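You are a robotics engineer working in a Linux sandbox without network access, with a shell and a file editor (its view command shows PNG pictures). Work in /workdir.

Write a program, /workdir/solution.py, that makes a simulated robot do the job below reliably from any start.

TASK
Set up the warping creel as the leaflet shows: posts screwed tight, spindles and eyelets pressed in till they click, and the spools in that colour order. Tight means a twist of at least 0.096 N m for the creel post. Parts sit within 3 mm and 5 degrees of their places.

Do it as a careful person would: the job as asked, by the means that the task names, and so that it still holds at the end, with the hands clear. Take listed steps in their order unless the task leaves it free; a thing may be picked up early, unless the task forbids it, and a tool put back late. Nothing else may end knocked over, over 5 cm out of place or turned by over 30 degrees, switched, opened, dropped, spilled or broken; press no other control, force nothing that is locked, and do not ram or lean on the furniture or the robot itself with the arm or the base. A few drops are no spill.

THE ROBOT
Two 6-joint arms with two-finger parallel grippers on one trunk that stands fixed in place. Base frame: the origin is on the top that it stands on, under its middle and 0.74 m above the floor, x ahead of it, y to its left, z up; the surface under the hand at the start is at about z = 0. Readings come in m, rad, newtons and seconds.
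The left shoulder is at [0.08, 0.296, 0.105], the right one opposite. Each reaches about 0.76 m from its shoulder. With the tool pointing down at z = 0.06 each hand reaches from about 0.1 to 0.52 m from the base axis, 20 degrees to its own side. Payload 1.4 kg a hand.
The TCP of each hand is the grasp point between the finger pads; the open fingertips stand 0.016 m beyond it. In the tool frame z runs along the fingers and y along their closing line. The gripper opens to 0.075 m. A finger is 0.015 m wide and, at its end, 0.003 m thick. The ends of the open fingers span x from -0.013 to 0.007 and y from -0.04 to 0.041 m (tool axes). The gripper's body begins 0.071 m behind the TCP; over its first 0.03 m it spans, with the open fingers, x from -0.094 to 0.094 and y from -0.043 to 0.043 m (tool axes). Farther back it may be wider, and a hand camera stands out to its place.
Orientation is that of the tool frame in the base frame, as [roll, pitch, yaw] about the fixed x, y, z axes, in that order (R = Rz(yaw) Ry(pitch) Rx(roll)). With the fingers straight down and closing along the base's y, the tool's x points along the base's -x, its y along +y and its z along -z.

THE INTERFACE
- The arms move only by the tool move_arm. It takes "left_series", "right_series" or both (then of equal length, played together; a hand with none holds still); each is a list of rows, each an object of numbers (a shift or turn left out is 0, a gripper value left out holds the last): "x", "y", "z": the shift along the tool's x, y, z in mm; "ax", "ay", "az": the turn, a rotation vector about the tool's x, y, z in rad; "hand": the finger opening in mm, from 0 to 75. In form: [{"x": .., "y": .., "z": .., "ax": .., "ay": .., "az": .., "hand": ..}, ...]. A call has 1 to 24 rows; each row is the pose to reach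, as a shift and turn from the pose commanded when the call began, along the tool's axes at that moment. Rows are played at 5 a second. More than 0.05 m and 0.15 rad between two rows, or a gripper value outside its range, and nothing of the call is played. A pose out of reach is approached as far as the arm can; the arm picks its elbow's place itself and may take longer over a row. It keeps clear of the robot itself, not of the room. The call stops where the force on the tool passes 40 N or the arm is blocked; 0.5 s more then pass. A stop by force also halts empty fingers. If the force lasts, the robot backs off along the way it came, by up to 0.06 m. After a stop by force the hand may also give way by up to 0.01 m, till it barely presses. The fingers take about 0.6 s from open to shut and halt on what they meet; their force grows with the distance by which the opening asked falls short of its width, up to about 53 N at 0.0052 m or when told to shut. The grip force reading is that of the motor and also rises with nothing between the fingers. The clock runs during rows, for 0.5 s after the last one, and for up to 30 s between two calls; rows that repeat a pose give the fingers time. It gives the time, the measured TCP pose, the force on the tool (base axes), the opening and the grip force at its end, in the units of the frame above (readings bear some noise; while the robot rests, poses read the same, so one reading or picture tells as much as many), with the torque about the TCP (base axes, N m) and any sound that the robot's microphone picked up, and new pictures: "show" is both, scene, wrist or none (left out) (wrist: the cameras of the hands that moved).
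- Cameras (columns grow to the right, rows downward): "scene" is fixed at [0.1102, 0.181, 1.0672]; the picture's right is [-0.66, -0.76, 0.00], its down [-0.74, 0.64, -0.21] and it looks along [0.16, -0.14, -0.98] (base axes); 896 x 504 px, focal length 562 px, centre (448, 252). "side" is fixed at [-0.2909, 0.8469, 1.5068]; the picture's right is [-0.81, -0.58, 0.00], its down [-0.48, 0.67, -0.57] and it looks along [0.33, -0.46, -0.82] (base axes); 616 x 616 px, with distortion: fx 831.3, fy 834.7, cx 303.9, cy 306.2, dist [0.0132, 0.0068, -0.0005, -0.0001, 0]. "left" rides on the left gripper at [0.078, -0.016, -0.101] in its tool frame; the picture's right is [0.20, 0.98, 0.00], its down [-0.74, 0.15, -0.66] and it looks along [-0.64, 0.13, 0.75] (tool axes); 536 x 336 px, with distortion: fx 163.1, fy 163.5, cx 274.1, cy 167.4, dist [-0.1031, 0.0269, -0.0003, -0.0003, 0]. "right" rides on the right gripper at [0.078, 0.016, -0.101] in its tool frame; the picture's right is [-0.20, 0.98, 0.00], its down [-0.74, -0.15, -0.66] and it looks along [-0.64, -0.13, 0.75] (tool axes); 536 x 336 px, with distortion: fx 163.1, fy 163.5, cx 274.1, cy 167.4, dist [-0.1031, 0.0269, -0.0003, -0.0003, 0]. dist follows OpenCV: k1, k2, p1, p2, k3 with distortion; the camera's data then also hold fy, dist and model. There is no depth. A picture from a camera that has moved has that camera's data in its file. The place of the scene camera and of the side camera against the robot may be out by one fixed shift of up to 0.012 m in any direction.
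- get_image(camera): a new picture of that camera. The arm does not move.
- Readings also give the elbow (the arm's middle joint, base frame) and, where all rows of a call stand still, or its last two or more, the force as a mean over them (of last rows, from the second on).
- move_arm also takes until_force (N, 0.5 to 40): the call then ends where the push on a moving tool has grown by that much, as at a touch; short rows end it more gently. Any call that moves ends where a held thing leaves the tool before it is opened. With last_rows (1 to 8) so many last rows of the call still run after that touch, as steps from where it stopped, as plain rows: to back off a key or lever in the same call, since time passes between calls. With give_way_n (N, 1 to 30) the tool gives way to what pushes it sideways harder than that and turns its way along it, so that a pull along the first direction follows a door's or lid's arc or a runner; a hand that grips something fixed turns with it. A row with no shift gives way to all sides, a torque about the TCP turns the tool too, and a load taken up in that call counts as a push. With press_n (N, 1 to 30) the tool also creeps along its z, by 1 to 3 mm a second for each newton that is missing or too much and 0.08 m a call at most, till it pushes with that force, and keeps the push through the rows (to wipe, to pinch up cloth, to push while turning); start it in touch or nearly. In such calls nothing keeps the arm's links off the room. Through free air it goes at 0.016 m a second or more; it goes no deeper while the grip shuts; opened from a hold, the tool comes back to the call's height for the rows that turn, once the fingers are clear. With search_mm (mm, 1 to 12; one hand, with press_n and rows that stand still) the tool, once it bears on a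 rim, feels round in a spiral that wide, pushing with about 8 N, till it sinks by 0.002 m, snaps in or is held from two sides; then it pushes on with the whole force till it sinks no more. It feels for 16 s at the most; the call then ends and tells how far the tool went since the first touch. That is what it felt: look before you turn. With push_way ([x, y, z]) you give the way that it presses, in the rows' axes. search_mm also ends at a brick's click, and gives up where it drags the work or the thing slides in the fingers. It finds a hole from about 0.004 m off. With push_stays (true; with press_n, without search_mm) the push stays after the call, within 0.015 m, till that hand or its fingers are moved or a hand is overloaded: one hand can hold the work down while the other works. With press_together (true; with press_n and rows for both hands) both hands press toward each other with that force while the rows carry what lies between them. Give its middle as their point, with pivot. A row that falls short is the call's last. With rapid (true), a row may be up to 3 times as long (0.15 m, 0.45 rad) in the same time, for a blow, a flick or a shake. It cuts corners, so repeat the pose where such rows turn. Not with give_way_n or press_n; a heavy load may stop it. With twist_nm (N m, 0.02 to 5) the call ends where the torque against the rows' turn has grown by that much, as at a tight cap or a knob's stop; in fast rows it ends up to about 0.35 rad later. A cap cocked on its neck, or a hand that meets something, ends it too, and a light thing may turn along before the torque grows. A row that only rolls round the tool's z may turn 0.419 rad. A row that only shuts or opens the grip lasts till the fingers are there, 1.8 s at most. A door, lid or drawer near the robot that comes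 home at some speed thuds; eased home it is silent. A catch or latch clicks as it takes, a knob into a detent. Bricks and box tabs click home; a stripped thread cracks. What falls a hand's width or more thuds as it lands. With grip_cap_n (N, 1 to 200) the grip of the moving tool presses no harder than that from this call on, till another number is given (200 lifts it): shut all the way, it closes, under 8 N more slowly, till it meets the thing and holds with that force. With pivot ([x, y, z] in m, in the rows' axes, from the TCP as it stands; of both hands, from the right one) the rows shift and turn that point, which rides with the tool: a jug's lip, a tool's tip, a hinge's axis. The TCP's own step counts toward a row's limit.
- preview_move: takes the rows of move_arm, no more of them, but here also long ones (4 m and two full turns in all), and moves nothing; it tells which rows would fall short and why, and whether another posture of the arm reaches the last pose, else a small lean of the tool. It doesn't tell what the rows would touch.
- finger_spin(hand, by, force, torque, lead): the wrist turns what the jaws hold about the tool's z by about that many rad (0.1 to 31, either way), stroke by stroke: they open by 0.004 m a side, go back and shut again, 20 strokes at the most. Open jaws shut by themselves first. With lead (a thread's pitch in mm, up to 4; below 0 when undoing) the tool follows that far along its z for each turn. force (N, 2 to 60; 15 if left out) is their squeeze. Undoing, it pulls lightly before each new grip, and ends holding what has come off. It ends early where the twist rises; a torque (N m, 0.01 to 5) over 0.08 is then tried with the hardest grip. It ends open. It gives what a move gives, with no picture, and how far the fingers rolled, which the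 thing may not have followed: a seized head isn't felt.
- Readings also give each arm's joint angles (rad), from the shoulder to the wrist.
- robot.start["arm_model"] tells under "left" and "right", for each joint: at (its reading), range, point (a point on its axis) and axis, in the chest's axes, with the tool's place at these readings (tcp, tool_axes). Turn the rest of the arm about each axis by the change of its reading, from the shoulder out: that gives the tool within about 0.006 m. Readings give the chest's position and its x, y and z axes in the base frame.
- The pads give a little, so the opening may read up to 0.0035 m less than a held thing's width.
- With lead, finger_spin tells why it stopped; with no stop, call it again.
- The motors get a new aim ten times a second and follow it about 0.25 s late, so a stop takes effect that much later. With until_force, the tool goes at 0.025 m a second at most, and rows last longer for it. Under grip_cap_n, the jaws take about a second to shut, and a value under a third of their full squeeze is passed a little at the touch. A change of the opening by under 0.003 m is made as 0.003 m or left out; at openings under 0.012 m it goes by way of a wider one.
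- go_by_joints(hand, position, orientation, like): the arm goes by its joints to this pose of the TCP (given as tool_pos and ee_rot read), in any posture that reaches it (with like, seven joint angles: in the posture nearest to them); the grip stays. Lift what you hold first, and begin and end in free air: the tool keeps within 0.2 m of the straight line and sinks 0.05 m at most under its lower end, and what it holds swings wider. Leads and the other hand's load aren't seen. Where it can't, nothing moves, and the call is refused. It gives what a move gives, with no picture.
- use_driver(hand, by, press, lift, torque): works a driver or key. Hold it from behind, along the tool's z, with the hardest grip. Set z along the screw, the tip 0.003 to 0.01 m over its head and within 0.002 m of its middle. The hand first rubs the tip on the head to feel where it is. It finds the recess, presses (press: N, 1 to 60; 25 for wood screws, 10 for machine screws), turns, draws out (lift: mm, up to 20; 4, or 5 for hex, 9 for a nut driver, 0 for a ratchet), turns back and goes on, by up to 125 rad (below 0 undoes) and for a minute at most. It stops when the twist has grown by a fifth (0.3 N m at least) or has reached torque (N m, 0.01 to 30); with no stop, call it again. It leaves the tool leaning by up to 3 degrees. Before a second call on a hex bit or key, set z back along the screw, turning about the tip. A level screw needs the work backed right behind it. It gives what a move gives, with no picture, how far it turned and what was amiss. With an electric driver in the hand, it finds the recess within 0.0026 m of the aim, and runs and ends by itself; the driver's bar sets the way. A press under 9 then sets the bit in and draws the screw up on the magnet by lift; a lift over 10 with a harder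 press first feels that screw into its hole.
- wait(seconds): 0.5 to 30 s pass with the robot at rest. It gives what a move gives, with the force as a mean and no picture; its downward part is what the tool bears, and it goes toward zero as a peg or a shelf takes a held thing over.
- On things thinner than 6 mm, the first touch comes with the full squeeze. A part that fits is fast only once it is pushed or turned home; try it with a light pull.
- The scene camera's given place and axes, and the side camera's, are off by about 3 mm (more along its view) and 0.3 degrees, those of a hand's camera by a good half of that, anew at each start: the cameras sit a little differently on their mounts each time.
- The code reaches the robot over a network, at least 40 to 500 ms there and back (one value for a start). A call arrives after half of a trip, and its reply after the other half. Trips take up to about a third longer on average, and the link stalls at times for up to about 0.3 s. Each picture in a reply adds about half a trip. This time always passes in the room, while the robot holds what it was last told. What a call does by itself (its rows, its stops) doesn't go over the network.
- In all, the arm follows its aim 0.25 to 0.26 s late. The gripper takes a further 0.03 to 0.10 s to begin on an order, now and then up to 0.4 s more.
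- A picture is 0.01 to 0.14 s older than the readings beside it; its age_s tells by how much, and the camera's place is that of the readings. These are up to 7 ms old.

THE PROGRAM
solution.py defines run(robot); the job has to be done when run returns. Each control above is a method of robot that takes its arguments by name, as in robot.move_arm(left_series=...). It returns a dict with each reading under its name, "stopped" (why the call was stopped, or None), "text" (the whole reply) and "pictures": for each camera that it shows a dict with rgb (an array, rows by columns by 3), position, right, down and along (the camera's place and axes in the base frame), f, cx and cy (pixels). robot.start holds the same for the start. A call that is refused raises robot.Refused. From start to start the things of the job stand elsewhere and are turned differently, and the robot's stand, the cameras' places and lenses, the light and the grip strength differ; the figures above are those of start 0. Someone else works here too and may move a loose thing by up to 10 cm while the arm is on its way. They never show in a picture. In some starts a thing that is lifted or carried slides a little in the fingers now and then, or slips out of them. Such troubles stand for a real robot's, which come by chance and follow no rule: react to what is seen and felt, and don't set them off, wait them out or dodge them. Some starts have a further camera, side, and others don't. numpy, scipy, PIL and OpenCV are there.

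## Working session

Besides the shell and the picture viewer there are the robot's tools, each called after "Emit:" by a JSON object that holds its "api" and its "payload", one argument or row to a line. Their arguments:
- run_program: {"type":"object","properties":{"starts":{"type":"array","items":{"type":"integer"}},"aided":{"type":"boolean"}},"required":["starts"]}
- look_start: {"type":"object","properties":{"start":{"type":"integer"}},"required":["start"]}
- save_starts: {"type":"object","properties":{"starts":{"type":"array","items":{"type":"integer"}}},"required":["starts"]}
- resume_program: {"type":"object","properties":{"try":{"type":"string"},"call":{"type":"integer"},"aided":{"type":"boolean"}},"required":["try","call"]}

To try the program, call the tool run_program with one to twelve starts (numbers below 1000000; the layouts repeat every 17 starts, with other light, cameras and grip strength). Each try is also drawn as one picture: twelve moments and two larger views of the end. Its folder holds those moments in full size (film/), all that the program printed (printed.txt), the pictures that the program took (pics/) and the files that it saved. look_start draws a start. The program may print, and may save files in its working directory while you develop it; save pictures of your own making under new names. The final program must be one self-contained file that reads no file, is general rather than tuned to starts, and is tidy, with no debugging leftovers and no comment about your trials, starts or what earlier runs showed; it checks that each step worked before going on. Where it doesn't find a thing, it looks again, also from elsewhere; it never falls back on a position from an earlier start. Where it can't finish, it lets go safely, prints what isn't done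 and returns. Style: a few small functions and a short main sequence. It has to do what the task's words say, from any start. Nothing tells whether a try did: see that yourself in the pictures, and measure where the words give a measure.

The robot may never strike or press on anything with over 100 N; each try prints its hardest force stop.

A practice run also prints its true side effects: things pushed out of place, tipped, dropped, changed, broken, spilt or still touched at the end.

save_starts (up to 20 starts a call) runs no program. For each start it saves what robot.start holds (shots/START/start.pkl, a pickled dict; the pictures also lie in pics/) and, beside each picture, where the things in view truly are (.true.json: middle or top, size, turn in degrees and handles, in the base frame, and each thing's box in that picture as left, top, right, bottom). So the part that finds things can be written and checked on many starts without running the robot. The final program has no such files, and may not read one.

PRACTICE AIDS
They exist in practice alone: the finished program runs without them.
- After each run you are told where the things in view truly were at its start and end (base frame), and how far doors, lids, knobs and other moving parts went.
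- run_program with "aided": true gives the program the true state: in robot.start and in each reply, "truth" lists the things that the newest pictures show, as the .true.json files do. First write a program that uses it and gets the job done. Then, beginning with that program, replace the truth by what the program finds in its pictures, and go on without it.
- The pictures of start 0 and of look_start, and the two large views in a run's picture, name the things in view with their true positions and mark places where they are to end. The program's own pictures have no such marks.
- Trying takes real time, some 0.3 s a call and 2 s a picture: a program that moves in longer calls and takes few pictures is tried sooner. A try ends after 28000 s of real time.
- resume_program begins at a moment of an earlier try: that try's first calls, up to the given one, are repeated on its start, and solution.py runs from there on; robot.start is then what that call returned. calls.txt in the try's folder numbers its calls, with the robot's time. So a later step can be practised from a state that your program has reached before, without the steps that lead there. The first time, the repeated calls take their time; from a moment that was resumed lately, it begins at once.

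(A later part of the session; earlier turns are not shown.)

Emit:
{"api": "run_program", "payload": {
  "starts": [60,61,62,63,64,65,66,67,68,69],
  "aided": true
}}

```text
start 60: the program ran to its end; ended at 2208 s after 911 calls; force stops 0; side effects: none; picture: runs/027_start60/film.png
truly, at the start (base frame, m): warp spool middle [0.44, -0.236, 0.044], turned 49.0 degrees; warp spool middle [0.334, -0.202, 0.044], turned -90.0 degrees; warp spool middle [0.454, -0.074, 0.036], turned 141.0 degrees; warp spool middle [0.317, -0.338, 0.044], turned 44.0 degrees; guide rail middle [0.357, 0.426, 0.018], turned 0.0 degrees; creel spindle middle [0.396, 0.234, 0.016], turned -105.0 degrees; creel spindle middle [0.226, 0.222, 0.018], turned -62.0 degrees; creel spindle middle [0.322, 0.534, 0.011], turned -123.0 degrees; creel spindle middle [0.309, 0.229, 0.011], turned -98.0 degrees; creel post middle [0.402, 0.29, 0.104], turned -90.0 degrees; creel post middle [0.402, 0.36, 0.104], turned -90.0 degrees; guide eyelet middle [0.385, -0.302, 0.018], turned -31.0 degrees; guide eyelet middle [0.267, -0.18, 0.018], turned 86.0 degrees; guide eyelet middle [0.275, -0.278, 0.018], turned 122.0 degrees; guide eyelet middle [0.226, -0.325, 0.025], turned -91.0 degrees; spindle board middle [0.357, 0.36, 0.014], turned -90.0 degrees
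truly, at the end (base frame, m): warp spool middle [0.338, 0.15, 0.075], turned 49.0 degrees; warp spool middle [0.337, 0.082, 0.075], turned -82.0 degrees; warp spool middle [0.336, 0.018, 0.075], turned 134.0 degrees; warp spool middle [0.334, -0.049, 0.075], turned 93.0 degrees; guide rail middle [0.337, 0.051, 0.193], turned -91.0 degrees; creel spindle middle [0.337, 0.083, 0.072], turned 65.0 degrees; creel spindle middle [0.335, -0.049, 0.072], turned 131.0 degrees; creel spindle middle [0.338, 0.149, 0.072], turned -101.0 degrees; creel spindle middle [0.336, 0.017, 0.072], turned 122.0 degrees; creel post middle [0.339, 0.192, 0.109], turned -70.0 degrees; creel post middle [0.335, -0.092, 0.109], turned 116.0 degrees; guide eyelet middle [0.337, 0.018, 0.202], turned 154.0 degrees; guide eyelet middle [0.336, -0.048, 0.202], turned -99.0 degrees; guide eyelet middle [0.339, 0.15, 0.202], turned -147.0 degrees; guide eyelet middle [0.338, 0.084, 0.202], turned 34.0 degrees; spindle board middle [0.357, 0.36, 0.014], turned -90.0 degrees

start 61: the program ran to its end; ended at 2118 s after 922 calls; force stops 0; side effects: wl jumper was pushed out of place; picture: runs/027_start61/film.png
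truly, at the start (base frame, m): warp spool middle [0.287, -0.081, 0.044], turned 3.0 degrees; warp spool middle [0.217, 0.035, 0.044], turned -90.0 degrees; warp spool middle [0.31, 0.064, 0.044], turned 31.0 degrees; warp spool middle [0.206, -0.054, 0.044], turned -168.0 degrees; guide rail middle [0.257, 0.676, 0.018], turned 0.0 degrees; creel spindle middle [0.202, 0.827, 0.011], turned -151.0 degrees; creel spindle middle [0.216, 0.725, 0.016], turned 32.0 degrees; creel spindle middle [0.119, 0.475, 0.015], turned -33.0 degrees; creel spindle middle [0.365, 0.49, 0.017], turned -49.0 degrees; creel post middle [0.302, 0.54, 0.104], turned -90.0 degrees; creel post middle [0.302, 0.61, 0.104], turned -90.0 degrees; guide eyelet middle [0.177, 0.089, 0.019], turned -120.0 degrees; guide eyelet middle [0.168, 0.041, 0.017], turned -31.0 degrees; guide eyelet middle [0.312, 0.003, 0.018], turned -26.0 degrees; guide eyelet middle [0.144, -0.109, 0.02], turned 85.0 degrees; towel middle [0.361, -0.262, 0.02], its own corners [[0.415, -0.348, 0.001], [0.41, -0.25, 0.001], [0.322, -0.195, 0.001], [0.294, -0.266, 0.001]], 17% lying open
truly, at the end (base frame, m): warp spool middle [0.241, 0.397, 0.075], turned 91.0 degrees; warp spool middle [0.241, 0.332, 0.075], turned -32.0 degrees; warp spool middle [0.24, 0.266, 0.075], turned -13.0 degrees; warp spool middle [0.24, 0.199, 0.075], turned 177.0 degrees; guide rail middle [0.24, 0.299, 0.193], turned -90.0 degrees; creel spindle middle [0.24, 0.398, 0.072], turned -42.0 degrees; creel spindle middle [0.24, 0.2, 0.072], turned 180.0 degrees; creel spindle middle [0.24, 0.332, 0.072], turned 127.0 degrees; creel spindle middle [0.24, 0.266, 0.072], turned -39.0 degrees; creel post middle [0.24, 0.441, 0.109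], turned -102.0 degrees; creel post middle [0.24, 0.157, 0.109], turned -169.0 degrees; guide eyelet middle [0.24, 0.332, 0.202], turned -81.0 degrees; guide eyelet middle [0.241, 0.398, 0.202], turned -123.0 degrees; guide eyelet middle [0.24, 0.266, 0.202], turned 155.0 degrees; guide eyelet middle [0.239, 0.2, 0.202], turned -151.0 degrees; creel base middle [0.24, 0.299, 0.017], turned -90.0 degrees

start 62: the program ran to its end; ended at 2210 s after 863 calls; force stops 0; side effects: none; picture: runs/027_start62/film.png
truly, at the start (base frame, m): warp spool middle [0.392, -0.24, 0.044], turned -73.0 degrees; warp spool middle [0.354, -0.119, 0.044], turned -149.0 degrees; warp spool middle [0.469, 0.013, 0.036], turned 168.0 degrees; warp spool middle [0.442, -0.146, 0.044], turned 20.0 degrees; guide rail middle [0.357, 0.526, 0.018], turned 0.0 degrees; creel spindle middle [0.221, 0.345, 0.017], turned -36.0 degrees; creel spindle middle [0.199, 0.425, 0.021], turned -79.0 degrees; creel spindle middle [0.461, 0.332, 0.016], turned -4.0 degrees; creel spindle middle [0.382, 0.586, 0.016], turned 78.0 degrees; creel post middle [0.402, 0.39, 0.104], turned -90.0 degrees; creel post middle [0.402, 0.46, 0.104], turned -90.0 degrees; guide eyelet middle [0.28, -0.123, 0.017], turned 144.0 degrees; guide eyelet middle [0.295, -0.028, 0.009], turned 92.0 degrees; guide eyelet middle [0.271, -0.187, 0.018], turned 92.0 degrees; guide eyelet middle [0.239, -0.034, 0.01], turned 178.0 degrees; towel middle [0.461, -0.412, 0.02], its own corners [[0.515, -0.498, 0.001], [0.51, -0.4, 0.001], [0.422, -0.345, 0.001], [0.394, -0.416, 0.001]], 17% lying open
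truly, at the end (base frame, m): warp spool middle [0.338, 0.249, 0.075], turned 27.0 degrees; warp spool middle [0.338, 0.184, 0.075], turned 178.0 degrees; warp spool middle [0.339, 0.117, 0.075], turned 174.0 degrees; warp spool middle [0.337, 0.051, 0.075], turned -31.0 degrees; guide rail middle [0.339, 0.151, 0.193], turned -90.0 degrees; creel spindle middle [0.338, 0.118, 0.072], turned 120.0 degrees; creel spindle middle [0.338, 0.052, 0.072], turned 138.0 degrees; creel spindle middle [0.339, 0.25, 0.072], turned 51.0 degrees; creel spindle middle [0.338, 0.184, 0.072], turned -176.0 degrees; creel post middle [0.339, 0.293, 0.109], turned -67.0 degrees; creel post middle [0.337, 0.009, 0.109], turned 169.0 degrees; guide eyelet middle [0.339, 0.118, 0.202], turned 168.0 degrees; guide eyelet middle [0.339, 0.184, 0.202], turned 146.0 degrees; guide eyelet middle [0.338, 0.052, 0.202], turned -146.0 degrees; guide eyelet middle [0.339, 0.25, 0.202], turned -123.0 degrees; spindle board middle [0.362, 0.466, 0.014], turned -91.0 degrees

start 63: the program ran to its end; ended at 2095 s after 968 calls; force stops 0; side effects: none; picture: runs/027_start63/film.png
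truly, at the start (base frame, m): warp spool middle [0.36, 0.043, 0.044], turned -149.0 degrees; warp spool middle [0.413, 0.192, 0.036], turned 159.0 degrees; warp spool middle [0.355, 0.119, 0.044], turned 72.0 degrees; warp spool middle [0.28, -0.028, 0.044], turned -2.0 degrees; guide rail middle [0.307, 0.726, 0.018], turned 0.0 degrees; creel spindle middle [0.196, 0.822, 0.011], turned -66.0 degrees; creel spindle middle [0.362, 0.781, 0.015], turned 171.0 degrees; creel spindle middle [0.285, 0.786, 0.017], turned 81.0 degrees; creel spindle middle [0.12, 0.639, 0.016], turned 136.0 degrees; creel post middle [0.352, 0.59, 0.104], turned -90.0 degrees; creel post middle [0.352, 0.66, 0.104], turned -90.0 degrees; guide eyelet middle [0.407, -0.032, 0.017], turned 56.0 degrees; guide eyelet middle [0.17, 0.145, 0.022], turned -126.0 degrees; guide eyelet middle [0.182, 0.017, 0.025], turned -90.0 degrees; guide eyelet middle [0.265, 0.031, 0.018], turned 139.0 degrees; towel middle [0.411, -0.212, 0.02], its own corners [[0.465, -0.298, 0.001], [0.46, -0.2, 0.001], [0.372, -0.145, 0.001], [0.344, -0.216, 0.001]], 17% lying open
truly, at the end (base frame, m): warp spool middle [0.287, 0.449, 0.075], turned -105.0 degrees; warp spool middle [0.288, 0.383, 0.075], turned -73.0 degrees; warp spool middle [0.289, 0.317, 0.075], turned 137.0 degrees; warp spool middle [0.288, 0.25, 0.075], turned -36.0 degrees; guide rail middle [0.288, 0.35, 0.193], turned 90.0 degrees; creel spindle middle [0.288, 0.449, 0.072], turned 54.0 degrees; creel spindle middle [0.288, 0.251, 0.072], turned 149.0 degrees; creel spindle middle [0.288, 0.383, 0.072], turned 170.0 degrees; creel spindle middle [0.288, 0.317, 0.072], turned -19.0 degrees; creel post middle [0.289, 0.492, 0.109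], turned -146.0 degrees; creel post middle [0.288, 0.208, 0.109], turned -133.0 degrees; guide eyelet middle [0.288, 0.317, 0.202], turned 27.0 degrees; guide eyelet middle [0.288, 0.449, 0.202], turned -125.0 degrees; guide eyelet middle [0.288, 0.383, 0.202], turned 65.0 degrees; guide eyelet middle [0.288, 0.251, 0.202], turned -89.0 degrees; creel base middle [0.288, 0.35, 0.017], turned -90.0 degrees

start 64: the program ran to its end; ended at 1957 s after 917 calls; force stops 0; side effects: none; picture: runs/027_start64/film.png
truly, at the start (base frame, m): warp spool middle [0.362, -0.205, 0.044], turned -90.0 degrees; warp spool middle [0.279, -0.129, 0.044], turned 2.0 degrees; warp spool middle [0.359, -0.079, 0.044], turned 109.0 degrees; warp spool middle [0.267, -0.205, 0.044], turned -90.0 degrees; guide rail middle [0.307, 0.526, 0.018], turned 0.0 degrees; creel spindle middle [0.415, 0.451, 0.019], turned -50.0 degrees; creel spindle middle [0.373, 0.324, 0.011], turned -108.0 degrees; creel spindle middle [0.268, 0.33, 0.011], turned -104.0 degrees; creel spindle middle [0.262, 0.46, 0.067], turned -90.0 degrees; creel post middle [0.352, 0.39, 0.104], turned -90.0 degrees; creel post middle [0.352, 0.46, 0.104], turned -90.0 degrees; guide eyelet middle [0.184, -0.038, 0.009], turned -132.0 degrees; guide eyelet middle [0.247, -0.241, 0.017], turned 49.0 degrees; guide eyelet middle [0.208, -0.015, 0.009], turned -16.0 degrees; guide eyelet middle [0.339, -0.253, 0.017], turned 88.0 degrees; spindle board middle [0.307, 0.46, 0.014], turned -90.0 degrees
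truly, at the end (base frame, m): warp spool middle [0.294, 0.25, 0.075], turned -102.0 degrees; warp spool middle [0.293, 0.183, 0.075], turned 13.0 degrees; warp spool middle [0.291, 0.117, 0.075], turned 163.0 degrees; warp spool middle [0.289, 0.05, 0.075], turned -136.0 degrees; guide rail middle [0.291, 0.15, 0.193], turned 89.0 degrees; creel spindle middle [0.292, 0.183, 0.072], turned 169.0 degrees; creel spindle middle [0.291, 0.117, 0.072], turned 32.0 degrees; creel spindle middle [0.293, 0.249, 0.072], turned 163.0 degrees; creel spindle middle [0.289, 0.051, 0.072], turned 179.0 degrees; creel post middle [0.294, 0.292, 0.109], turned -105.0 degrees; creel post middle [0.289, 0.008, 0.109], turned 153.0 degrees; guide eyelet middle [0.291, 0.183, 0.202], turned 145.0 degrees; guide eyelet middle [0.289, 0.051, 0.202], turned -176.0 degrees; guide eyelet middle [0.293, 0.249, 0.202], turned 32.0 degrees; guide eyelet middle [0.29, 0.117, 0.202], turned -142.0 degrees; spindle board middle [0.307, 0.46, 0.014], turned -90.0 degrees

start 65: the program ran to its end; ended at 11007 s after 3837 calls; force stops 0; side effects: none; picture: runs/027_start65/film.png
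truly, at the start (base frame, m): warp spool middle [0.329, -0.039, 0.044], turned 86.0 degrees; warp spool middle [0.266, 0.031, 0.044], turned -94.0 degrees; warp spool middle [0.36, 0.055, 0.044], turned 128.0 degrees; warp spool middle [0.26, -0.059, 0.044], turned -94.0 degrees; guide rail middle [0.307, 0.676, 0.018], turned 0.0 degrees; creel spindle middle [0.232, 0.764, 0.011], turned -95.0 degrees; creel spindle middle [0.303, 0.752, 0.016], turned 31.0 degrees; creel spindle middle [0.124, 0.591, 0.011], turned -176.0 degrees; creel spindle middle [0.436, 0.544, 0.02], turned -61.0 degrees; creel post middle [0.352, 0.54, 0.104], turned -90.0 degrees; creel post middle [0.352, 0.61, 0.104], turned -90.0 degrees; guide eyelet middle [0.317, -0.098, 0.018], turned 19.0 degrees; guide eyelet middle [0.214, 0.144, 0.01], turned -128.0 degrees; guide eyelet middle [0.204, -0.083, 0.018], turned -87.0 degrees; guide eyelet middle [0.209, 0.005, 0.018], turned -91.0 degrees; towel middle [0.411, -0.262, 0.02], its own corners [[0.465, -0.348, 0.001], [0.46, -0.25, 0.001], [0.372, -0.195, 0.001], [0.344, -0.266, 0.001]], 17% lying open
truly, at the end (base frame, m): warp spool middle [0.287, 0.399, 0.075], turned 146.0 degrees; warp spool middle [0.289, 0.333, 0.075], turned 32.0 degrees; warp spool middle [0.289, 0.266, 0.075], turned 69.0 degrees; warp spool middle [0.289, 0.2, 0.075], turned -125.0 degrees; guide rail middle [0.289, 0.3, 0.193], turned -90.0 degrees; creel spindle middle [0.288, 0.333, 0.072], turned 36.0 degrees; creel spindle middle [0.288, 0.267, 0.072], turned 96.0 degrees; creel spindle middle [0.288, 0.399, 0.072], turned -146.0 degrees; creel spindle middle [0.288, 0.201, 0.072], turned 153.0 degrees; creel post middle [0.288, 0.442,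 0.109], turned -138.0 degrees; creel post middle [0.288, 0.158, 0.109], turned -108.0 degrees; guide eyelet middle [0.316, -0.096, 0.018], turned 108.0 degrees; guide eyelet middle [0.289, 0.399, 0.202], turned 165.0 degrees; guide eyelet middle [0.237, -0.046, 0.018], turned 150.0 degrees; guide eyelet middle [0.289, 0.333, 0.202], turned -142.0 degrees; creel base middle [0.288, 0.3, 0.017], turned -90.0 degrees
truly, parts that move: left window sash turns from 0 (shut) to 80 (open) degrees: 0 at the start, 0 to 0 on the way, 0 at the end
FAILED no eyelet is to be seen

start 66: the program ran to its end; ended at 2229 s after 1014 calls; force stops 0; side effects: none; picture: runs/027_start66/film.png
truly, at the start (base frame, m): warp spool middle [0.361, 0.02, 0.044], turned 56.0 degrees; warp spool middle [0.279, 0.095, 0.044], turned -85.0 degrees; warp spool middle [0.401, 0.119, 0.044], turned -41.0 degrees; warp spool middle [0.287, 0.005, 0.044], turned -85.0 degrees; guide rail middle [0.307, 0.726, 0.018], turned 0.0 degrees; creel spindle middle [0.417, 0.635, 0.019], turned -60.0 degrees; creel spindle middle [0.228, 0.784, 0.016], turned 75.0 degrees; creel spindle middle [0.096, 0.584, 0.011], turned -18.0 degrees; creel spindle middle [0.387, 0.782, 0.018], turned 153.0 degrees; creel post middle [0.352, 0.59, 0.104], turned -90.0 degrees; creel post middle [0.352, 0.66, 0.104], turned -90.0 degrees; guide eyelet middle [0.217, 0.141, 0.018], turned -79.0 degrees; guide eyelet middle [0.196, 0.066, 0.025], turned -85.0 degrees; guide eyelet middle [0.23, 0.085, 0.017], turned 48.0 degrees; guide eyelet middle [0.24, -0.026, 0.017], turned 5.0 degrees; towel middle [0.411, -0.212, 0.02], its own corners [[0.465, -0.298, 0.001], [0.46, -0.2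, 0.001], [0.372, -0.145, 0.001], [0.344, -0.216, 0.001]], 17% lying open
truly, at the end (base frame, m): warp spool middle [0.286, 0.449, 0.075], turned 123.0 degrees; warp spool middle [0.286, 0.384, 0.075], turned -26.0 degrees; warp spool middle [0.287, 0.318, 0.075], turned 27.0 degrees; warp spool middle [0.287, 0.251, 0.075], turned -125.0 degrees; guide rail middle [0.286, 0.35, 0.193], turned 90.0 degrees; creel spindle middle [0.287, 0.251, 0.072], turned -156.0 degrees; creel spindle middle [0.287, 0.317, 0.072], turned 130.0 degrees; creel spindle middle [0.286, 0.449, 0.072], turned -66.0 degrees; creel spindle middle [0.287, 0.383, 0.072], turned 140.0 degrees; creel post middle [0.286, 0.492, 0.109], turned -155.0 degrees; creel post middle [0.288, 0.208, 0.109], turned -134.0 degrees; guide eyelet middle [0.286, 0.317, 0.202], turned 135.0 degrees; guide eyelet middle [0.286, 0.383, 0.202], turned 78.0 degrees; guide eyelet middle [0.285, 0.449, 0.202], turned 160.0 degrees; guide eyelet middle [0.287, 0.251, 0.202], turned -161.0 degrees; creel base middle [0.287, 0.35, 0.017], turned -90.0 degrees

start 67: the program ran to its end; ended at 1826 s after 839 calls; force stops 0; side effects: none; picture: runs/027_start67/film.png
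truly, at the start (base frame, m): warp spool middle [0.412, -0.155, 0.044], turned -90.0 degrees; warp spool middle [0.329, -0.038, 0.044], turned -96.0 degrees; warp spool middle [0.431, -0.057, 0.044], turned 71.0 degrees; warp spool middle [0.317, -0.155, 0.044], turned -90.0 degrees; guide rail middle [0.359, 0.566, 0.018], turned -174.0 degrees; creel spindle middle [0.371, 0.374, 0.011], turned -94.0 degrees; creel spindle middle [0.348, 0.635, 0.011], turned 61.0 degrees; creel spindle middle [0.494, 0.481, 0.017], turned -93.0 degrees; creel spindle middle [0.197, 0.389, 0.017], turned -37.0 degrees; creel post middle [0.402, 0.44, 0.104], turned -90.0 degrees; creel post middle [0.402, 0.51, 0.104], turned -90.0 degrees; guide eyelet middle [0.27, -0.15, 0.017], turned 69.0 degrees; guide eyelet middle [0.3, -0.086, 0.018], turned 76.0 degrees; guide eyelet middle [0.329, -0.195, 0.017], turned 99.0 degrees; guide eyelet middle [0.231, 0.016, 0.01], turned -3.0 degrees; towel middle [0.461, -0.362, 0.02], its own corners [[0.515, -0.448, 0.001], [0.51, -0.35, 0.001], [0.422, -0.295, 0.001], [0.394, -0.366, 0.001]], 17% lying open
truly, at the end (base frame, m): warp spool middle [0.338, 0.297, 0.075], turned -4.0 degrees; warp spool middle [0.34, 0.233, 0.075], turned -107.0 degrees; warp spool middle [0.339, 0.165, 0.075], turned 70.0 degrees; warp spool middle [0.342, 0.099, 0.075], turned -129.0 degrees; guide rail middle [0.341, 0.199, 0.193], turned 91.0 degrees; creel spindle middle [0.34, 0.232, 0.072], turned 91.0 degrees; creel spindle middle [0.341, 0.1, 0.072], turned 149.0 degrees; creel spindle middle [0.339, 0.298, 0.072], turned -146.0 degrees; creel spindle middle [0.341, 0.166, 0.072], turned -176.0 degrees; creel post middle [0.342, 0.057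, 0.109], turned 129.0 degrees; creel post middle [0.338, 0.341, 0.109], turned -105.0 degrees; guide eyelet middle [0.329, -0.172, 0.018], turned 66.0 degrees; guide eyelet middle [0.34, 0.232, 0.202], turned 146.0 degrees; guide eyelet middle [0.341, 0.166, 0.202], turned 81.0 degrees; guide eyelet middle [0.339, 0.298, 0.202], turned -168.0 degrees; spindle board middle [0.357, 0.51, 0.014], turned -90.0 degrees
FAILED too many indices for array: array is 2-dimensional, but 3 were indexed

start 68: the program ran to its end; ended at 1288 s after 543 calls; force stops 0; side effects: none; picture: runs/027_start68/film.png
truly, at the start (base frame, m): warp spool middle [0.43, -0.31, 0.044], turned 59.0 degrees; warp spool middle [0.343, -0.199, 0.044], turned 158.0 degrees; warp spool middle [0.435, -0.202, 0.044], turned -52.0 degrees; warp spool middle [0.293, -0.294, 0.044], turned -45.0 degrees; guide rail middle [0.357, 0.426, 0.018], turned 0.0 degrees; creel spindle middle [0.152, 0.308, 0.011], turned 86.0 degrees; creel spindle middle [0.508, 0.374, 0.019], turned -67.0 degrees; creel spindle middle [0.198, 0.225, 0.011], turned -96.0 degrees; creel spindle middle [0.148, 0.362, 0.011], turned 86.0 degrees; creel post middle [0.402, 0.29, 0.104], turned -90.0 degrees; creel post middle [0.402, 0.36, 0.104], turned -90.0 degrees; guide eyelet middle [0.217, -0.13, 0.01], turned 179.0 degrees; guide eyelet middle [0.306, -0.354, 0.018], turned 89.0 degrees; guide eyelet middle [0.229, -0.366, 0.022], turned 147.0 degrees; guide eyelet middle [0.153, -0.209, 0.009], turned 77.0 degrees; spool board middle [0.337, -0.26, 0.013], turned -90.0 degrees
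truly, at the end (base frame, m): warp spool middle [0.43, -0.31, 0.044], turned 59.0 degrees; warp spool middle [0.343, -0.199, 0.044], turned 158.0 degrees; warp spool middle [0.435, -0.202, 0.044], turned -52.0 degrees; warp spool middle [0.293, -0.294, 0.044], turned -45.0 degrees; guide rail middle [0.357, 0.426, 0.018], turned 0.0 degrees; creel spindle middle [0.15, 0.317, 0.011], turned 80.0 degrees; creel spindle middle [0.335, 0.083, 0.072], turned -129.0 degrees; creel spindle middle [0.333, 0.017, 0.072], turned 144.0 degrees; creel spindle middle [0.338, 0.149, 0.072], turned -61.0 degrees; creel post middle [0.339, 0.192, 0.109], turned -61.0 degrees; creel post middle [0.329, -0.092, 0.109], turned -99.0 degrees; guide eyelet middle [0.217, -0.13, 0.01], turned 179.0 degrees; guide eyelet middle [0.306, -0.354, 0.018], turned 89.0 degrees; guide eyelet middle [0.229, -0.366, 0.022], turned 147.0 degrees; guide eyelet middle [0.153, -0.209, 0.009], turned 77.0 degrees; spindle board middle [0.357, 0.36, 0.014], turned -90.0 degrees
FAILED the spindle cannot be grasped

start 69: the program ran to its end; ended at 1868 s after 863 calls; force stops 0; side effects: none; picture: runs/027_start69/film.png
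truly, at the start (base frame, m): warp spool middle [0.343, -0.179, 0.044], turned 102.0 degrees; warp spool middle [0.293, -0.036, 0.044], turned 129.0 degrees; warp spool middle [0.418, 0.044, 0.036], turned -88.0 degrees; warp spool middle [0.267, -0.155, 0.044], turned -90.0 degrees; guide rail middle [0.307, 0.576, 0.018], turned 0.0 degrees; creel spindle middle [0.401, 0.505, 0.019], turned -44.0 degrees; creel spindle middle [0.095, 0.441, 0.011], turned 98.0 degrees; creel spindle middle [0.308, 0.641, 0.016], turned 54.0 degrees; creel spindle middle [0.43, 0.35, 0.011], turned -58.0 degrees; creel post middle [0.352, 0.44, 0.104], turned -90.0 degrees; creel post middle [0.352, 0.51, 0.104], turned -90.0 degrees; guide eyelet middle [0.215, -0.042, 0.018], turned 70.0 degrees; guide eyelet middle [0.182, -0.087, 0.025], turned -90.0 degrees; guide eyelet middle [0.218, -0.082, 0.018], turned -156.0 degrees; guide eyelet middle [0.177, -0.011, 0.02], turned -34.0 degrees; towel middle [0.411, -0.362, 0.02], its own corners [[0.465, -0.448, 0.001], [0.46, -0.35, 0.001], [0.372, -0.295, 0.001], [0.344, -0.366, 0.001]], 17% lying open
truly, at the end (base frame, m): warp spool middle [0.288, 0.298, 0.075], turned -161.0 degrees; warp spool middle [0.29, 0.232, 0.075], turned 44.0 degrees; warp spool middle [0.29, 0.166, 0.075], turned -118.0 degrees; warp spool middle [0.289, 0.1, 0.075], turned -163.0 degrees; guide rail middle [0.29, 0.2, 0.193], turned 90.0 degrees; creel spindle middle [0.289, 0.166, 0.072], turned 179.0 degrees; creel spindle middle [0.289, 0.1, 0.072], turned -156.0 degrees; creel spindle middle [0.29, 0.298, 0.072], turned -152.0 degrees; creel spindle middle [0.29, 0.232, 0.072], turned 81.0 degrees; creel post middle [0.289, 0.057,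 0.109], turned -165.0 degrees; creel post middle [0.29, 0.341, 0.109], turned -156.0 degrees; guide eyelet middle [0.29, 0.299, 0.202], turned -137.0 degrees; guide eyelet middle [0.29, 0.233, 0.202], turned -125.0 degrees; guide eyelet middle [0.29, 0.167, 0.202], turned -73.0 degrees; guide eyelet middle [0.29, 0.101, 0.202], turned 168.0 degrees; spindle board middle [0.307, 0.51, 0.014], turned -90.0 degrees
```

```bash
cd /workdir; ls; wc -l src/*.py
```

```text
__pycache__
aid.py
arm0.py
b1.py
b2.py
b3.py
cam.py
cmp.py
d1.py
d10.py
d11.py
d12.py
d13.py
d2.py
d3.py
d4.py
d5.py
d6.py
d7.py
d8.py
d9.py
data
dev.py
devrun.py
dims.py
ds.py
e1.py
e2.py
e3.py
e4.py
e5.py
e6.py
e7.py
ed.py
gv.py
kin.py
lab.py
last.sh
lc.sh
lg.sh
mont.py
mv.py
old_g_skill.txt
ov.py
p1.py
p2.py
p3.py
p4.py
p5.py
p6.py
pics
runs
shots
show.py
solution.py
src
src_019
st.py
start0
study.py
study2.py
study3.py
study4.py
study5.py
t1.py
t10.py
t2.py
t3.py
t4.py
t5.py
t6.py
t7.py
t8.py
t9.py
tr.py
v
vis.py
   102 src/a_geo.py
   219 src/b_shape.py
   236 src/c2_find.py
   339 src/c_track.py
   195 src/d_arm.py
   173 src/e_plan.py
   215 src/f_grasp.py
   292 src/g_look.py
   406 src/h_skill.py
    16 src/i_main.py
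  2193 total
```

```bash
cd /workdir; cat src/a_geo.py src/b_shape.py
```

```text
import itertools
from collections import namedtuple
from functools import cached_property

import cv2
import numpy as np
from scipy.sparse.csgraph import dijkstra
from scipy.spatial.transform import Rotation

# ---------------------------------------------------------------- geometry and kinematics

X, Y, Z = np.eye(3)
MM, DEG = 0.001, np.pi / 180
inv, norm = np.linalg.inv, np.linalg.norm


def log(*words):  # dev
    log.out(*words)  # dev
log.out = print  # dev


def unit(v):
    return v / np.maximum(norm(v, axis=-1, keepdims=True), 1e-12)


def pose(shift=(0, 0, 0), turn=(0, 0, 0)):
    """4x4 pose(s) from shift(s) and rotation vector(s)."""
    shift, turn = np.broadcast_arrays(np.asarray(shift, float), np.asarray(turn, float))
    out = np.zeros(shift.shape[:-1] + (4, 4))
    out[..., :3, :3] = Rotation.from_rotvec(turn.reshape(-1, 3).copy()).as_matrix().reshape(out[..., :3, :3].shape)
    out[..., :3, 3], out[..., 3, 3] = shift, 1
    return out


def frame(origin, x, z):
    """Pose with this z axis and its x axis as near to x as can be."""
    z = unit(np.asarray(z, float))
    y = unit(np.cross(z, x))
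    return np.vstack([np.column_stack([np.cross(y, z), y, z, origin]), [0, 0, 0, 1]])


def twist(m):
    """Shift and rotation vector of a pose."""
    return np.r_[m[:3, 3], Rotation.from_matrix(m[:3, :3]).as_rotvec()]


def apply(m, points):
    return np.asarray(points, float) @ np.swapaxes(m[..., :3, :3], -1, -2) + (m[..., None, :3, 3] if m.ndim > 2 else m[:3, 3])


def about_z(angles):
    return pose((0, 0, 0), Z * np.asarray(angles)[..., None])


def heading(angle):
    return np.stack([np.cos(angle), np.sin(angle), np.zeros_like(angle)], -1)


SHOULDER = {'left': np.array([0.06, 0.3, 0.105]), 'right': np.array([0.06, -0.3, 0.105])}
AXES = np.array([Z, Y, Y, Y, -Z, X])
LINKS = np.array([[0, 0, 0], [0.02, 0, 0], [0, 0, 0.264], [0.245, 0, 0.06], [0.074, 0, 0], [0, 0, 0]])
TOOL = frame([0.1663, 0, -0.044], -Z, X)
LOW = np.array([-2.5, -1.536, -1.536, -1.536, -1.536, -2.059])
HIGH = np.array([2.5, 2.059, 1.45, 1.536, 1.536, 2.059])


def link_frames(q, side):
    """Frames of the six links and of the tool at joint angles q (..., 6)."""
    q = np.asarray(q, float)
    m, out = pose(SHOULDER[side]), []
    for i in range(6):
        m = m @ pose(LINKS[i], q[..., i, None] * AXES[i])
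        out.append(m)
    return out + [m @ TOOL]


def forward(q, side):
    return link_frames(q, side)[-1]


def inverse(m, side):
    """Joint angles (elbow up) for tool pose(s) m; NaN where out of reach."""
    x, z = m[..., :3, 0], m[..., :3, 2]
    wrist = m[..., :3, 3] + TOOL[2, 3] * x - TOOL[0, 3] * z - SHOULDER[side]
    yaw = np.arctan2(wrist[..., 1], wrist[..., 0])
    c, s = np.cos(yaw), np.sin(yaw)
    pitch = np.arctan2(-z[..., 2], z[..., 0] * c + z[..., 1] * s)
    out = np.hypot(wrist[..., 0], wrist[..., 1]) - LINKS[1, 0] - LINKS[4, 0] * np.cos(pitch)
    up = wrist[..., 2] + LINKS[4, 0] * np.sin(pitch)
    a, b, d = norm(LINKS[2]), norm(LINKS[3]), np.hypot(out, up)
    with np.errstate(invalid='ignore'):
        shoulder = np.arctan2(out, up) - np.arccos((a * a + d * d - b * b) / (2 * a * d))
        elbow = np.arccos((d * d - a * a - b * b) / (2 * a * b)) - np.arctan2(LINKS[3, 0], LINKS[3, 2])
    top = np.stack([np.sin(pitch) * c, np.sin(pitch) * s, np.cos(pitch)], -1)
    return np.stack([yaw, shoulder, elbow, (pitch - shoulder - elbow + np.pi) % (2 * np.pi) - np.pi,
                     np.arcsin(np.clip(z[..., 0] * s - z[..., 1] * c, -1, 1)),
                     np.arctan2(-(np.cross(top, x) * z).sum(-1), -(top * x).sum(-1))], -1)


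def joint_room(q):
    """Angle left to the nearest joint limit; negative if beyond it or out of reach."""
    return np.nan_to_num(np.minimum(q - LOW, HIGH - q).min(-1), nan=-1)
from a_geo import *

# ---------------------------------------------------------------- shapes of the things

PALETTE = {'table': (70, 95, 75), 'cherry': (172, 98, 55), 'birch': (178, 152, 108), 'china': (215, 205, 195),
           'label': (205, 192, 165), 'hole': (40, 25, 15), 'blue': (35, 68, 140), 'white': (195, 180, 145),
           'red': (160, 35, 25), 'yellow': (205, 150, 20), 'steel': (105, 100, 92), 'unknown': (0, 0, 0)}
COLOUR = {name: i for i, name in enumerate(PALETTE)}
ROW = (0.099, 0.033, -0.033, -0.099)
POST_ROW = (0.142, -0.142)
BASE_TOP, POST_HEIGHT, RAIL_HEIGHT, TRAY_FLOOR = 0.034, 0.149, 0.02, 0.008


class Shape:
    """Solid boxes and rods (about the z axis), with the edges that show in a picture."""

    def __init__(self, colour, spacing=4 * MM, steel_below=-np.inf):
        self.colour, self.spacing, self.seen, self.steel_below = COLOUR[colour], spacing, colour != 'unknown', steel_below
        self.boxes, self.rods, self.edges = [], [], np.zeros((0, 13))

    def edge(self, points, tangent, face_a, face_b, mark=-1):
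        rows = np.hstack(np.broadcast_arrays(points, tangent, face_a, face_b))
        self.edges = np.vstack([self.edges, np.c_[rows, np.full(len(rows), mark)]])

    def line(self, a, b, face_a, face_b, mark=-1):
        n = max(2, int(norm(b - a) / self.spacing))
        self.edge(a + (b - a) * ((np.arange(n) + 0.5) / n)[:, None], unit(b - a), face_a, face_b, mark)

    def outline(self, lo, hi, z, mark=-1, side=0):
        corners = np.array([[lo[0], lo[1], z], [hi[0], lo[1], z], [hi[0], hi[1], z], [lo[0], hi[1], z]])
        for a, b in zip(corners, np.roll(corners, -1, 0)):
            outward = np.cross(unit(b - a), Z)
            self.line(a, b, outward if side else Z, side * Z if side else Z, mark)
        return corners

    def box(self, lo, hi, solid=True, seen=True):
        if solid:
            self.boxes.append(np.array([lo, hi], float))
        if seen:
            self.outline(lo, hi, hi[2], side=1)
            for corner in self.outline(lo, hi, lo[2], side=-1):
                sign = np.sign(corner - np.add(lo, hi) / 2)
                self.line(corner, corner + Z * (hi[2] - lo[2]), X * sign, Y * sign)
        return self

    def circle(self, centre, radius, side=0, mark=-1):
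        n = int(np.clip(4 * np.pi * radius / self.spacing, 12, 28))
        out = np.array([heading(a) for a in np.arange(n) * 2 * np.pi / n])
        self.edge(centre + radius * out, np.cross(Z, out), out if side else Z, side * Z if side else Z, mark)

    def rod(self, z0, z1, radius, bevel=0.0):
        self.rods.append(np.array([z0, z1, radius, bevel]))
        self.circle(z0 * Z, radius - bevel, side=-1)
        self.circle(z1 * Z, radius - bevel, side=1)
        return self

    def holes(self, places, z, radius):
        for x, y in places:
            self.circle(np.array([x, y, z - 0.3 * MM]), radius, mark=COLOUR['hole'])
        return self

    def flanks(self, eye):
        """Edge points where the rods turn away from an eye at this place."""
        rows = [self.edges[:0]]
        for z0, z1, radius, bevel in self.rods:
            n = max(2, int((z1 - z0) / self.spacing))
            heights = np.interp((np.arange(n) + 0.5) / n, [0, 1], [z0 + bevel, z1 - bevel])
            swing = np.arccos(min(1, radius / max(np.hypot(eye[0], eye[1]), 1e-9)))
            for sign in (1, -1):
                out = heading(np.arctan2(eye[1], eye[0]) + sign * swing)
                rows.append(np.c_[radius * out + heights[:, None] * Z,
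                                  np.tile(np.r_[Z, unit(eye * [1, 1, 0]), out, -1], (n, 1))])
        return np.vstack(rows)

    def edges_from(self, eye):
        """Edge points that face an eye at this place: point, tangent, two face normals and mark."""
        rows = np.vstack([self.edges, self.flanks(eye)])
        sight = unit(eye - rows[:, :3])
        return rows[np.maximum((sight * rows[:, 6:9]).sum(1), (sight * rows[:, 9:12]).sum(1)) > 0.12]

    @cached_property
    def sketch(self):
        """A few points of the outline as seen from along x; each tangent is as long as the piece that it stands for."""
        rows = np.vstack([self.edges, self.flanks(9 * X)])
        if self.rods:
            rows = rows[self.distance(rows[:, :3] + MM * (rows[:, 6:9] + rows[:, 9:12])) > 0]
            rows[:, 3:6] *= np.where(rows[:, 5:6] == 0, np.hypot(rows[:, :1], rows[:, 1:2]).clip(0, 0.02) * 0.3 / self.spacing, 1)
        every = len(rows) // 70 + 1
        rows[:, 3:6] *= every * self.spacing
        return rows[::every]

    @cached_property
    def core(self):
        """A few points well inside the rods."""
        return np.array([Z * (z0 + share * (z1 - z0)) + 0.55 * radius * heading(8 * share + i)
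                         for i, (z0, z1, radius, _) in enumerate(self.rods) for share in (0.2, 0.5, 0.8)])

    def distance(self, p):
        """Signed distance of points from the solid."""
        best = np.full(p.shape[:-1], 9.0)
        for lo, hi in self.boxes:
            d = np.maximum(lo - p, p - hi)
            best = np.minimum(best, norm(np.maximum(d, 0), axis=-1) + np.minimum(d.max(-1), 0))
        for z0, z1, radius, _ in self.rods:
            a, b = np.hypot(p[..., 0], p[..., 1]) - radius, np.maximum(z0 - p[..., 2], p[..., 2] - z1)
            best = np.minimum(best, np.hypot(np.maximum(a, 0), np.maximum(b, 0)) + np.minimum(np.maximum(a, b), 0))
        return best

    def entry(self, eye, rays, skin=0.0):
        """How far rays from an eye run till they enter the solid less its skin; inf if they miss."""
        best = np.full(len(rays), np.inf)
        rays = np.where(np.abs(rays) < 1e-9, 1e-9, rays)
        for lo, hi in self.boxes:
            a, b = (lo + skin - eye) / rays, (hi - skin - eye) / rays
            near, far = np.minimum(a, b).max(1), np.maximum(a, b).min(1)
            best = np.where((near < far) & (near > 0), np.minimum(best, near), best)
        for z0, z1, radius, bevel in self.rods:
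            flat = rays[:, 0] ** 2 + rays[:, 1] ** 2
            middle = -(rays[:, :2] @ eye[:2]) / flat
            square = middle ** 2 - (eye[:2] @ eye[:2] - (radius - skin - bevel * (skin > 0)) ** 2) / flat
            half = np.sqrt(np.maximum(square, 0))
            a, b = (z0 + skin - eye[2]) / rays[:, 2], (z1 - skin - eye[2]) / rays[:, 2]
            near, far = np.maximum(middle - half, np.minimum(a, b)), np.minimum(middle + half, np.maximum(a, b))
            best = np.where((near < far) & (near > 0), np.minimum(best, near), best)
        return best

    @cached_property
    def balls(self):
        """Balls (x, y, z, radius) that roughly fill the solid."""
        balls = [(*point, 0) for point in self.edges[::2, :3]]
        for z0, z1, radius, _ in self.rods:
            if z1 - z0 > 2 * radius:
                balls += [(0, 0, z, radius) for z in np.linspace(z0 + radius, z1 - radius, int((z1 - z0) / radius))]
        return np.array(balls)

    @cached_property
    def bounds(self):
        return np.array([f(np.vstack(self.boxes + [[[-r, -r, a], [r, r, b]] for a, b, r, _ in self.rods]), 0)
                         for f in (np.min, np.max)])


def tray_shape(half_length, block, holes, hole_radius):
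    shape, (a, b), rim, top = Shape('birch', 6 * MM), (half_length, 0.11), 0.005, 0.012
    shape.box((-a, -b, 0), (a, b, top), solid=False).box((-a, -b, 0), (a, b, TRAY_FLOOR), seen=False)
    for lo, hi in (((-a, -b), (rim - a, b)), ((a - rim, -b), (a, b)), ((-a, -b), (a, rim - b)), ((-a, b - rim), (a, b))):
        shape.box((*lo, 0), (*hi, top), seen=False)
    return shape.box(*block).holes(holes, block[1][2], hole_radius)


def base_shape():
    shape = Shape('cherry', 5 * MM).box((-0.06, -0.16, 0), (0.06, 0.16, BASE_TOP))
    return shape.holes([(0, y) for y in ROW], BASE_TOP, 0.004).holes([(0, y) for y in POST_ROW], BASE_TOP, 0.0034)


def label_shape():
    shape, lo, hi = Shape('label', 5 * MM), (-0.0548, -0.04, BASE_TOP), (-0.0366, 0.04, BASE_TOP + 0.0008)
    shape.box(lo, hi, seen=False).outline(lo, hi, hi[2])
    return shape


def leaflet_shape():
    shape = Shape('label', 12 * MM)
    shape.box((0, -0.21, 0), (0.002, 0.21, 0.297), seen=False)
    for left, right, low, high in ((0.21, -0.21, 0, 0.297), (0.1008, -0.1008, 0.138, 0.2666), (-0.1046, -0.196, 0.046, 0.08)):
        corners = np.array([(0, left, low), (0, right, low), (0, right, high), (0, left, high)])
        for a, b in zip(corners, np.roll(corners, -1, 0)):
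            shape.line(a, b, -X, -X)
    return shape


POST_PLACES = ((0.045, 0), (0.045, -0.07))
SPINDLE_PLACES = tuple((x, y) for x in (-0.115, -0.045) for y in (0, -0.07))
EYELET_PLACES = tuple((-0.105, y) for y in (-0.069, -0.023, 0.023, 0.069))
SHAPES = {
    'base': base_shape(),
    'label': label_shape(),
    'spindle board': tray_shape(0.165, ((-0.14, -0.092, TRAY_FLOOR), (0.07, 0.022, 0.028)), SPINDLE_PLACES, 0.0043),
    'spool board': tray_shape(0.14, ((-0.125, -0.09, TRAY_FLOOR), (-0.085, 0.09, 0.026)), EYELET_PLACES, 0.0065),
    'rail': Shape('cherry').box((-0.156, -0.015, 0), (0.156, 0.015, RAIL_HEIGHT))
                           .holes([(x, 0) for x in ROW], RAIL_HEIGHT, 0.0059),
    'post': Shape('cherry', steel_below=-0.0011).rod(-0.011, -0.001, 0.003).rod(-0.001, POST_HEIGHT, 0.0099).rod(POST_HEIGHT, 0.161, 0.0045),
    'spindle': Shape('birch', 3 * MM).rod(-0.017, 0, 0.004).rod(0, 0.005, 0.014).rod(0.005, 0.093, 0.006),
    'eyelet': Shape('china', 2 * MM).rod(-0.014, 0, 0.006).rod(0, 0.012, 0.0095),
    'leaflet': leaflet_shape(),
    'wall': Shape('unknown').box((0.15, -1, 0), (0.5, 1, 1), seen=False),
    'unseen': Shape('unknown').box((0.2, -1, 0), (1, 1, 0.2), seen=False).box((0.48, -1, 0), (1, 1, 0.3), seen=False)
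                              .box((0.58, -1, 0), (1, 1, 1), seen=False),
    'mast': Shape('unknown').rod(0, 0.045, 0.075).rod(0, 1, 0.045),
    'foot': Shape('unknown').box((-0.042, -0.107, 0), (0.042, 0.107, 0.033), seen=False).rod(0, 0.05, 0.044).rod(0.05, 0.165, 0.057),
    **{colour: Shape(colour).rod(0, 0.072, 0.023, 0.002).holes([(0, 0)], 0.072, 0.007)
       for colour in ('blue', 'white', 'red', 'yellow')},
}


def finger_balls():
    """Balls (x, y, z, radius) that fill one finger, y counted from its pad."""
    balls, z = [], 0.0135
    while z > -0.066:
        radius = np.interp(z, [-0.06, 0.015], [0.0115, 0.0017])
        lo = np.interp(z, [-0.066, -0.05, -0.035, 0.015], [-0.096, -0.07, -0.052, -0.009]) + radius
        hi = 0.006 - radius
        balls += [(x, radius + 0.055 * (0.015 - z), z, radius) for x in np.linspace(lo, hi, 2 + int((hi - lo) / (1.6 * radius + MM)))]
        z -= 1.3 * radius + MM
    return np.array(balls)


FINGER = finger_balls()
PALM = np.array([(x, y, -0.083, 0.012) for x in np.linspace(-0.086, -0.004, 5) for y in np.linspace(-0.038, 0.038, 5)]
                + [(x, y, -0.072, 0.011) for x in (-0.008, -0.04, -0.07) for y in np.linspace(-0.03, 0.03, 4)]
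                + [(-0.044, 0, z, 0.032) for z in (-0.11, -0.135, -0.16)] + [(-0.08, 0, -0.11, 0.022)]
                + [(x, 0, -0.123 + 0.13 * x, 0.013) for x in np.linspace(-0.005, 0.065, 5)])
LINK_BALLS = {1: np.array([(0, 0, z, 0.045) for z in np.linspace(0.08, 0.264, 4)]),
              2: np.array([(0.245 * t, 0, 0.06, 0.04) for t in np.linspace(0, 1, 6)]),
              3: np.array([(0.035, 0, 0.03, 0.045), (0.074, 0, 0.06, 0.04), (0.074, 0, 0, 0.036)])}


def hand_balls(side, opening):
    finger = FINGER + [0, opening / 2, 0, 0]
    return np.vstack([finger, finger * [1, -1, 1, 1], PALM, [0.086, -0.017 if side == 'left' else 0.017, -0.11, 0.018]])
```

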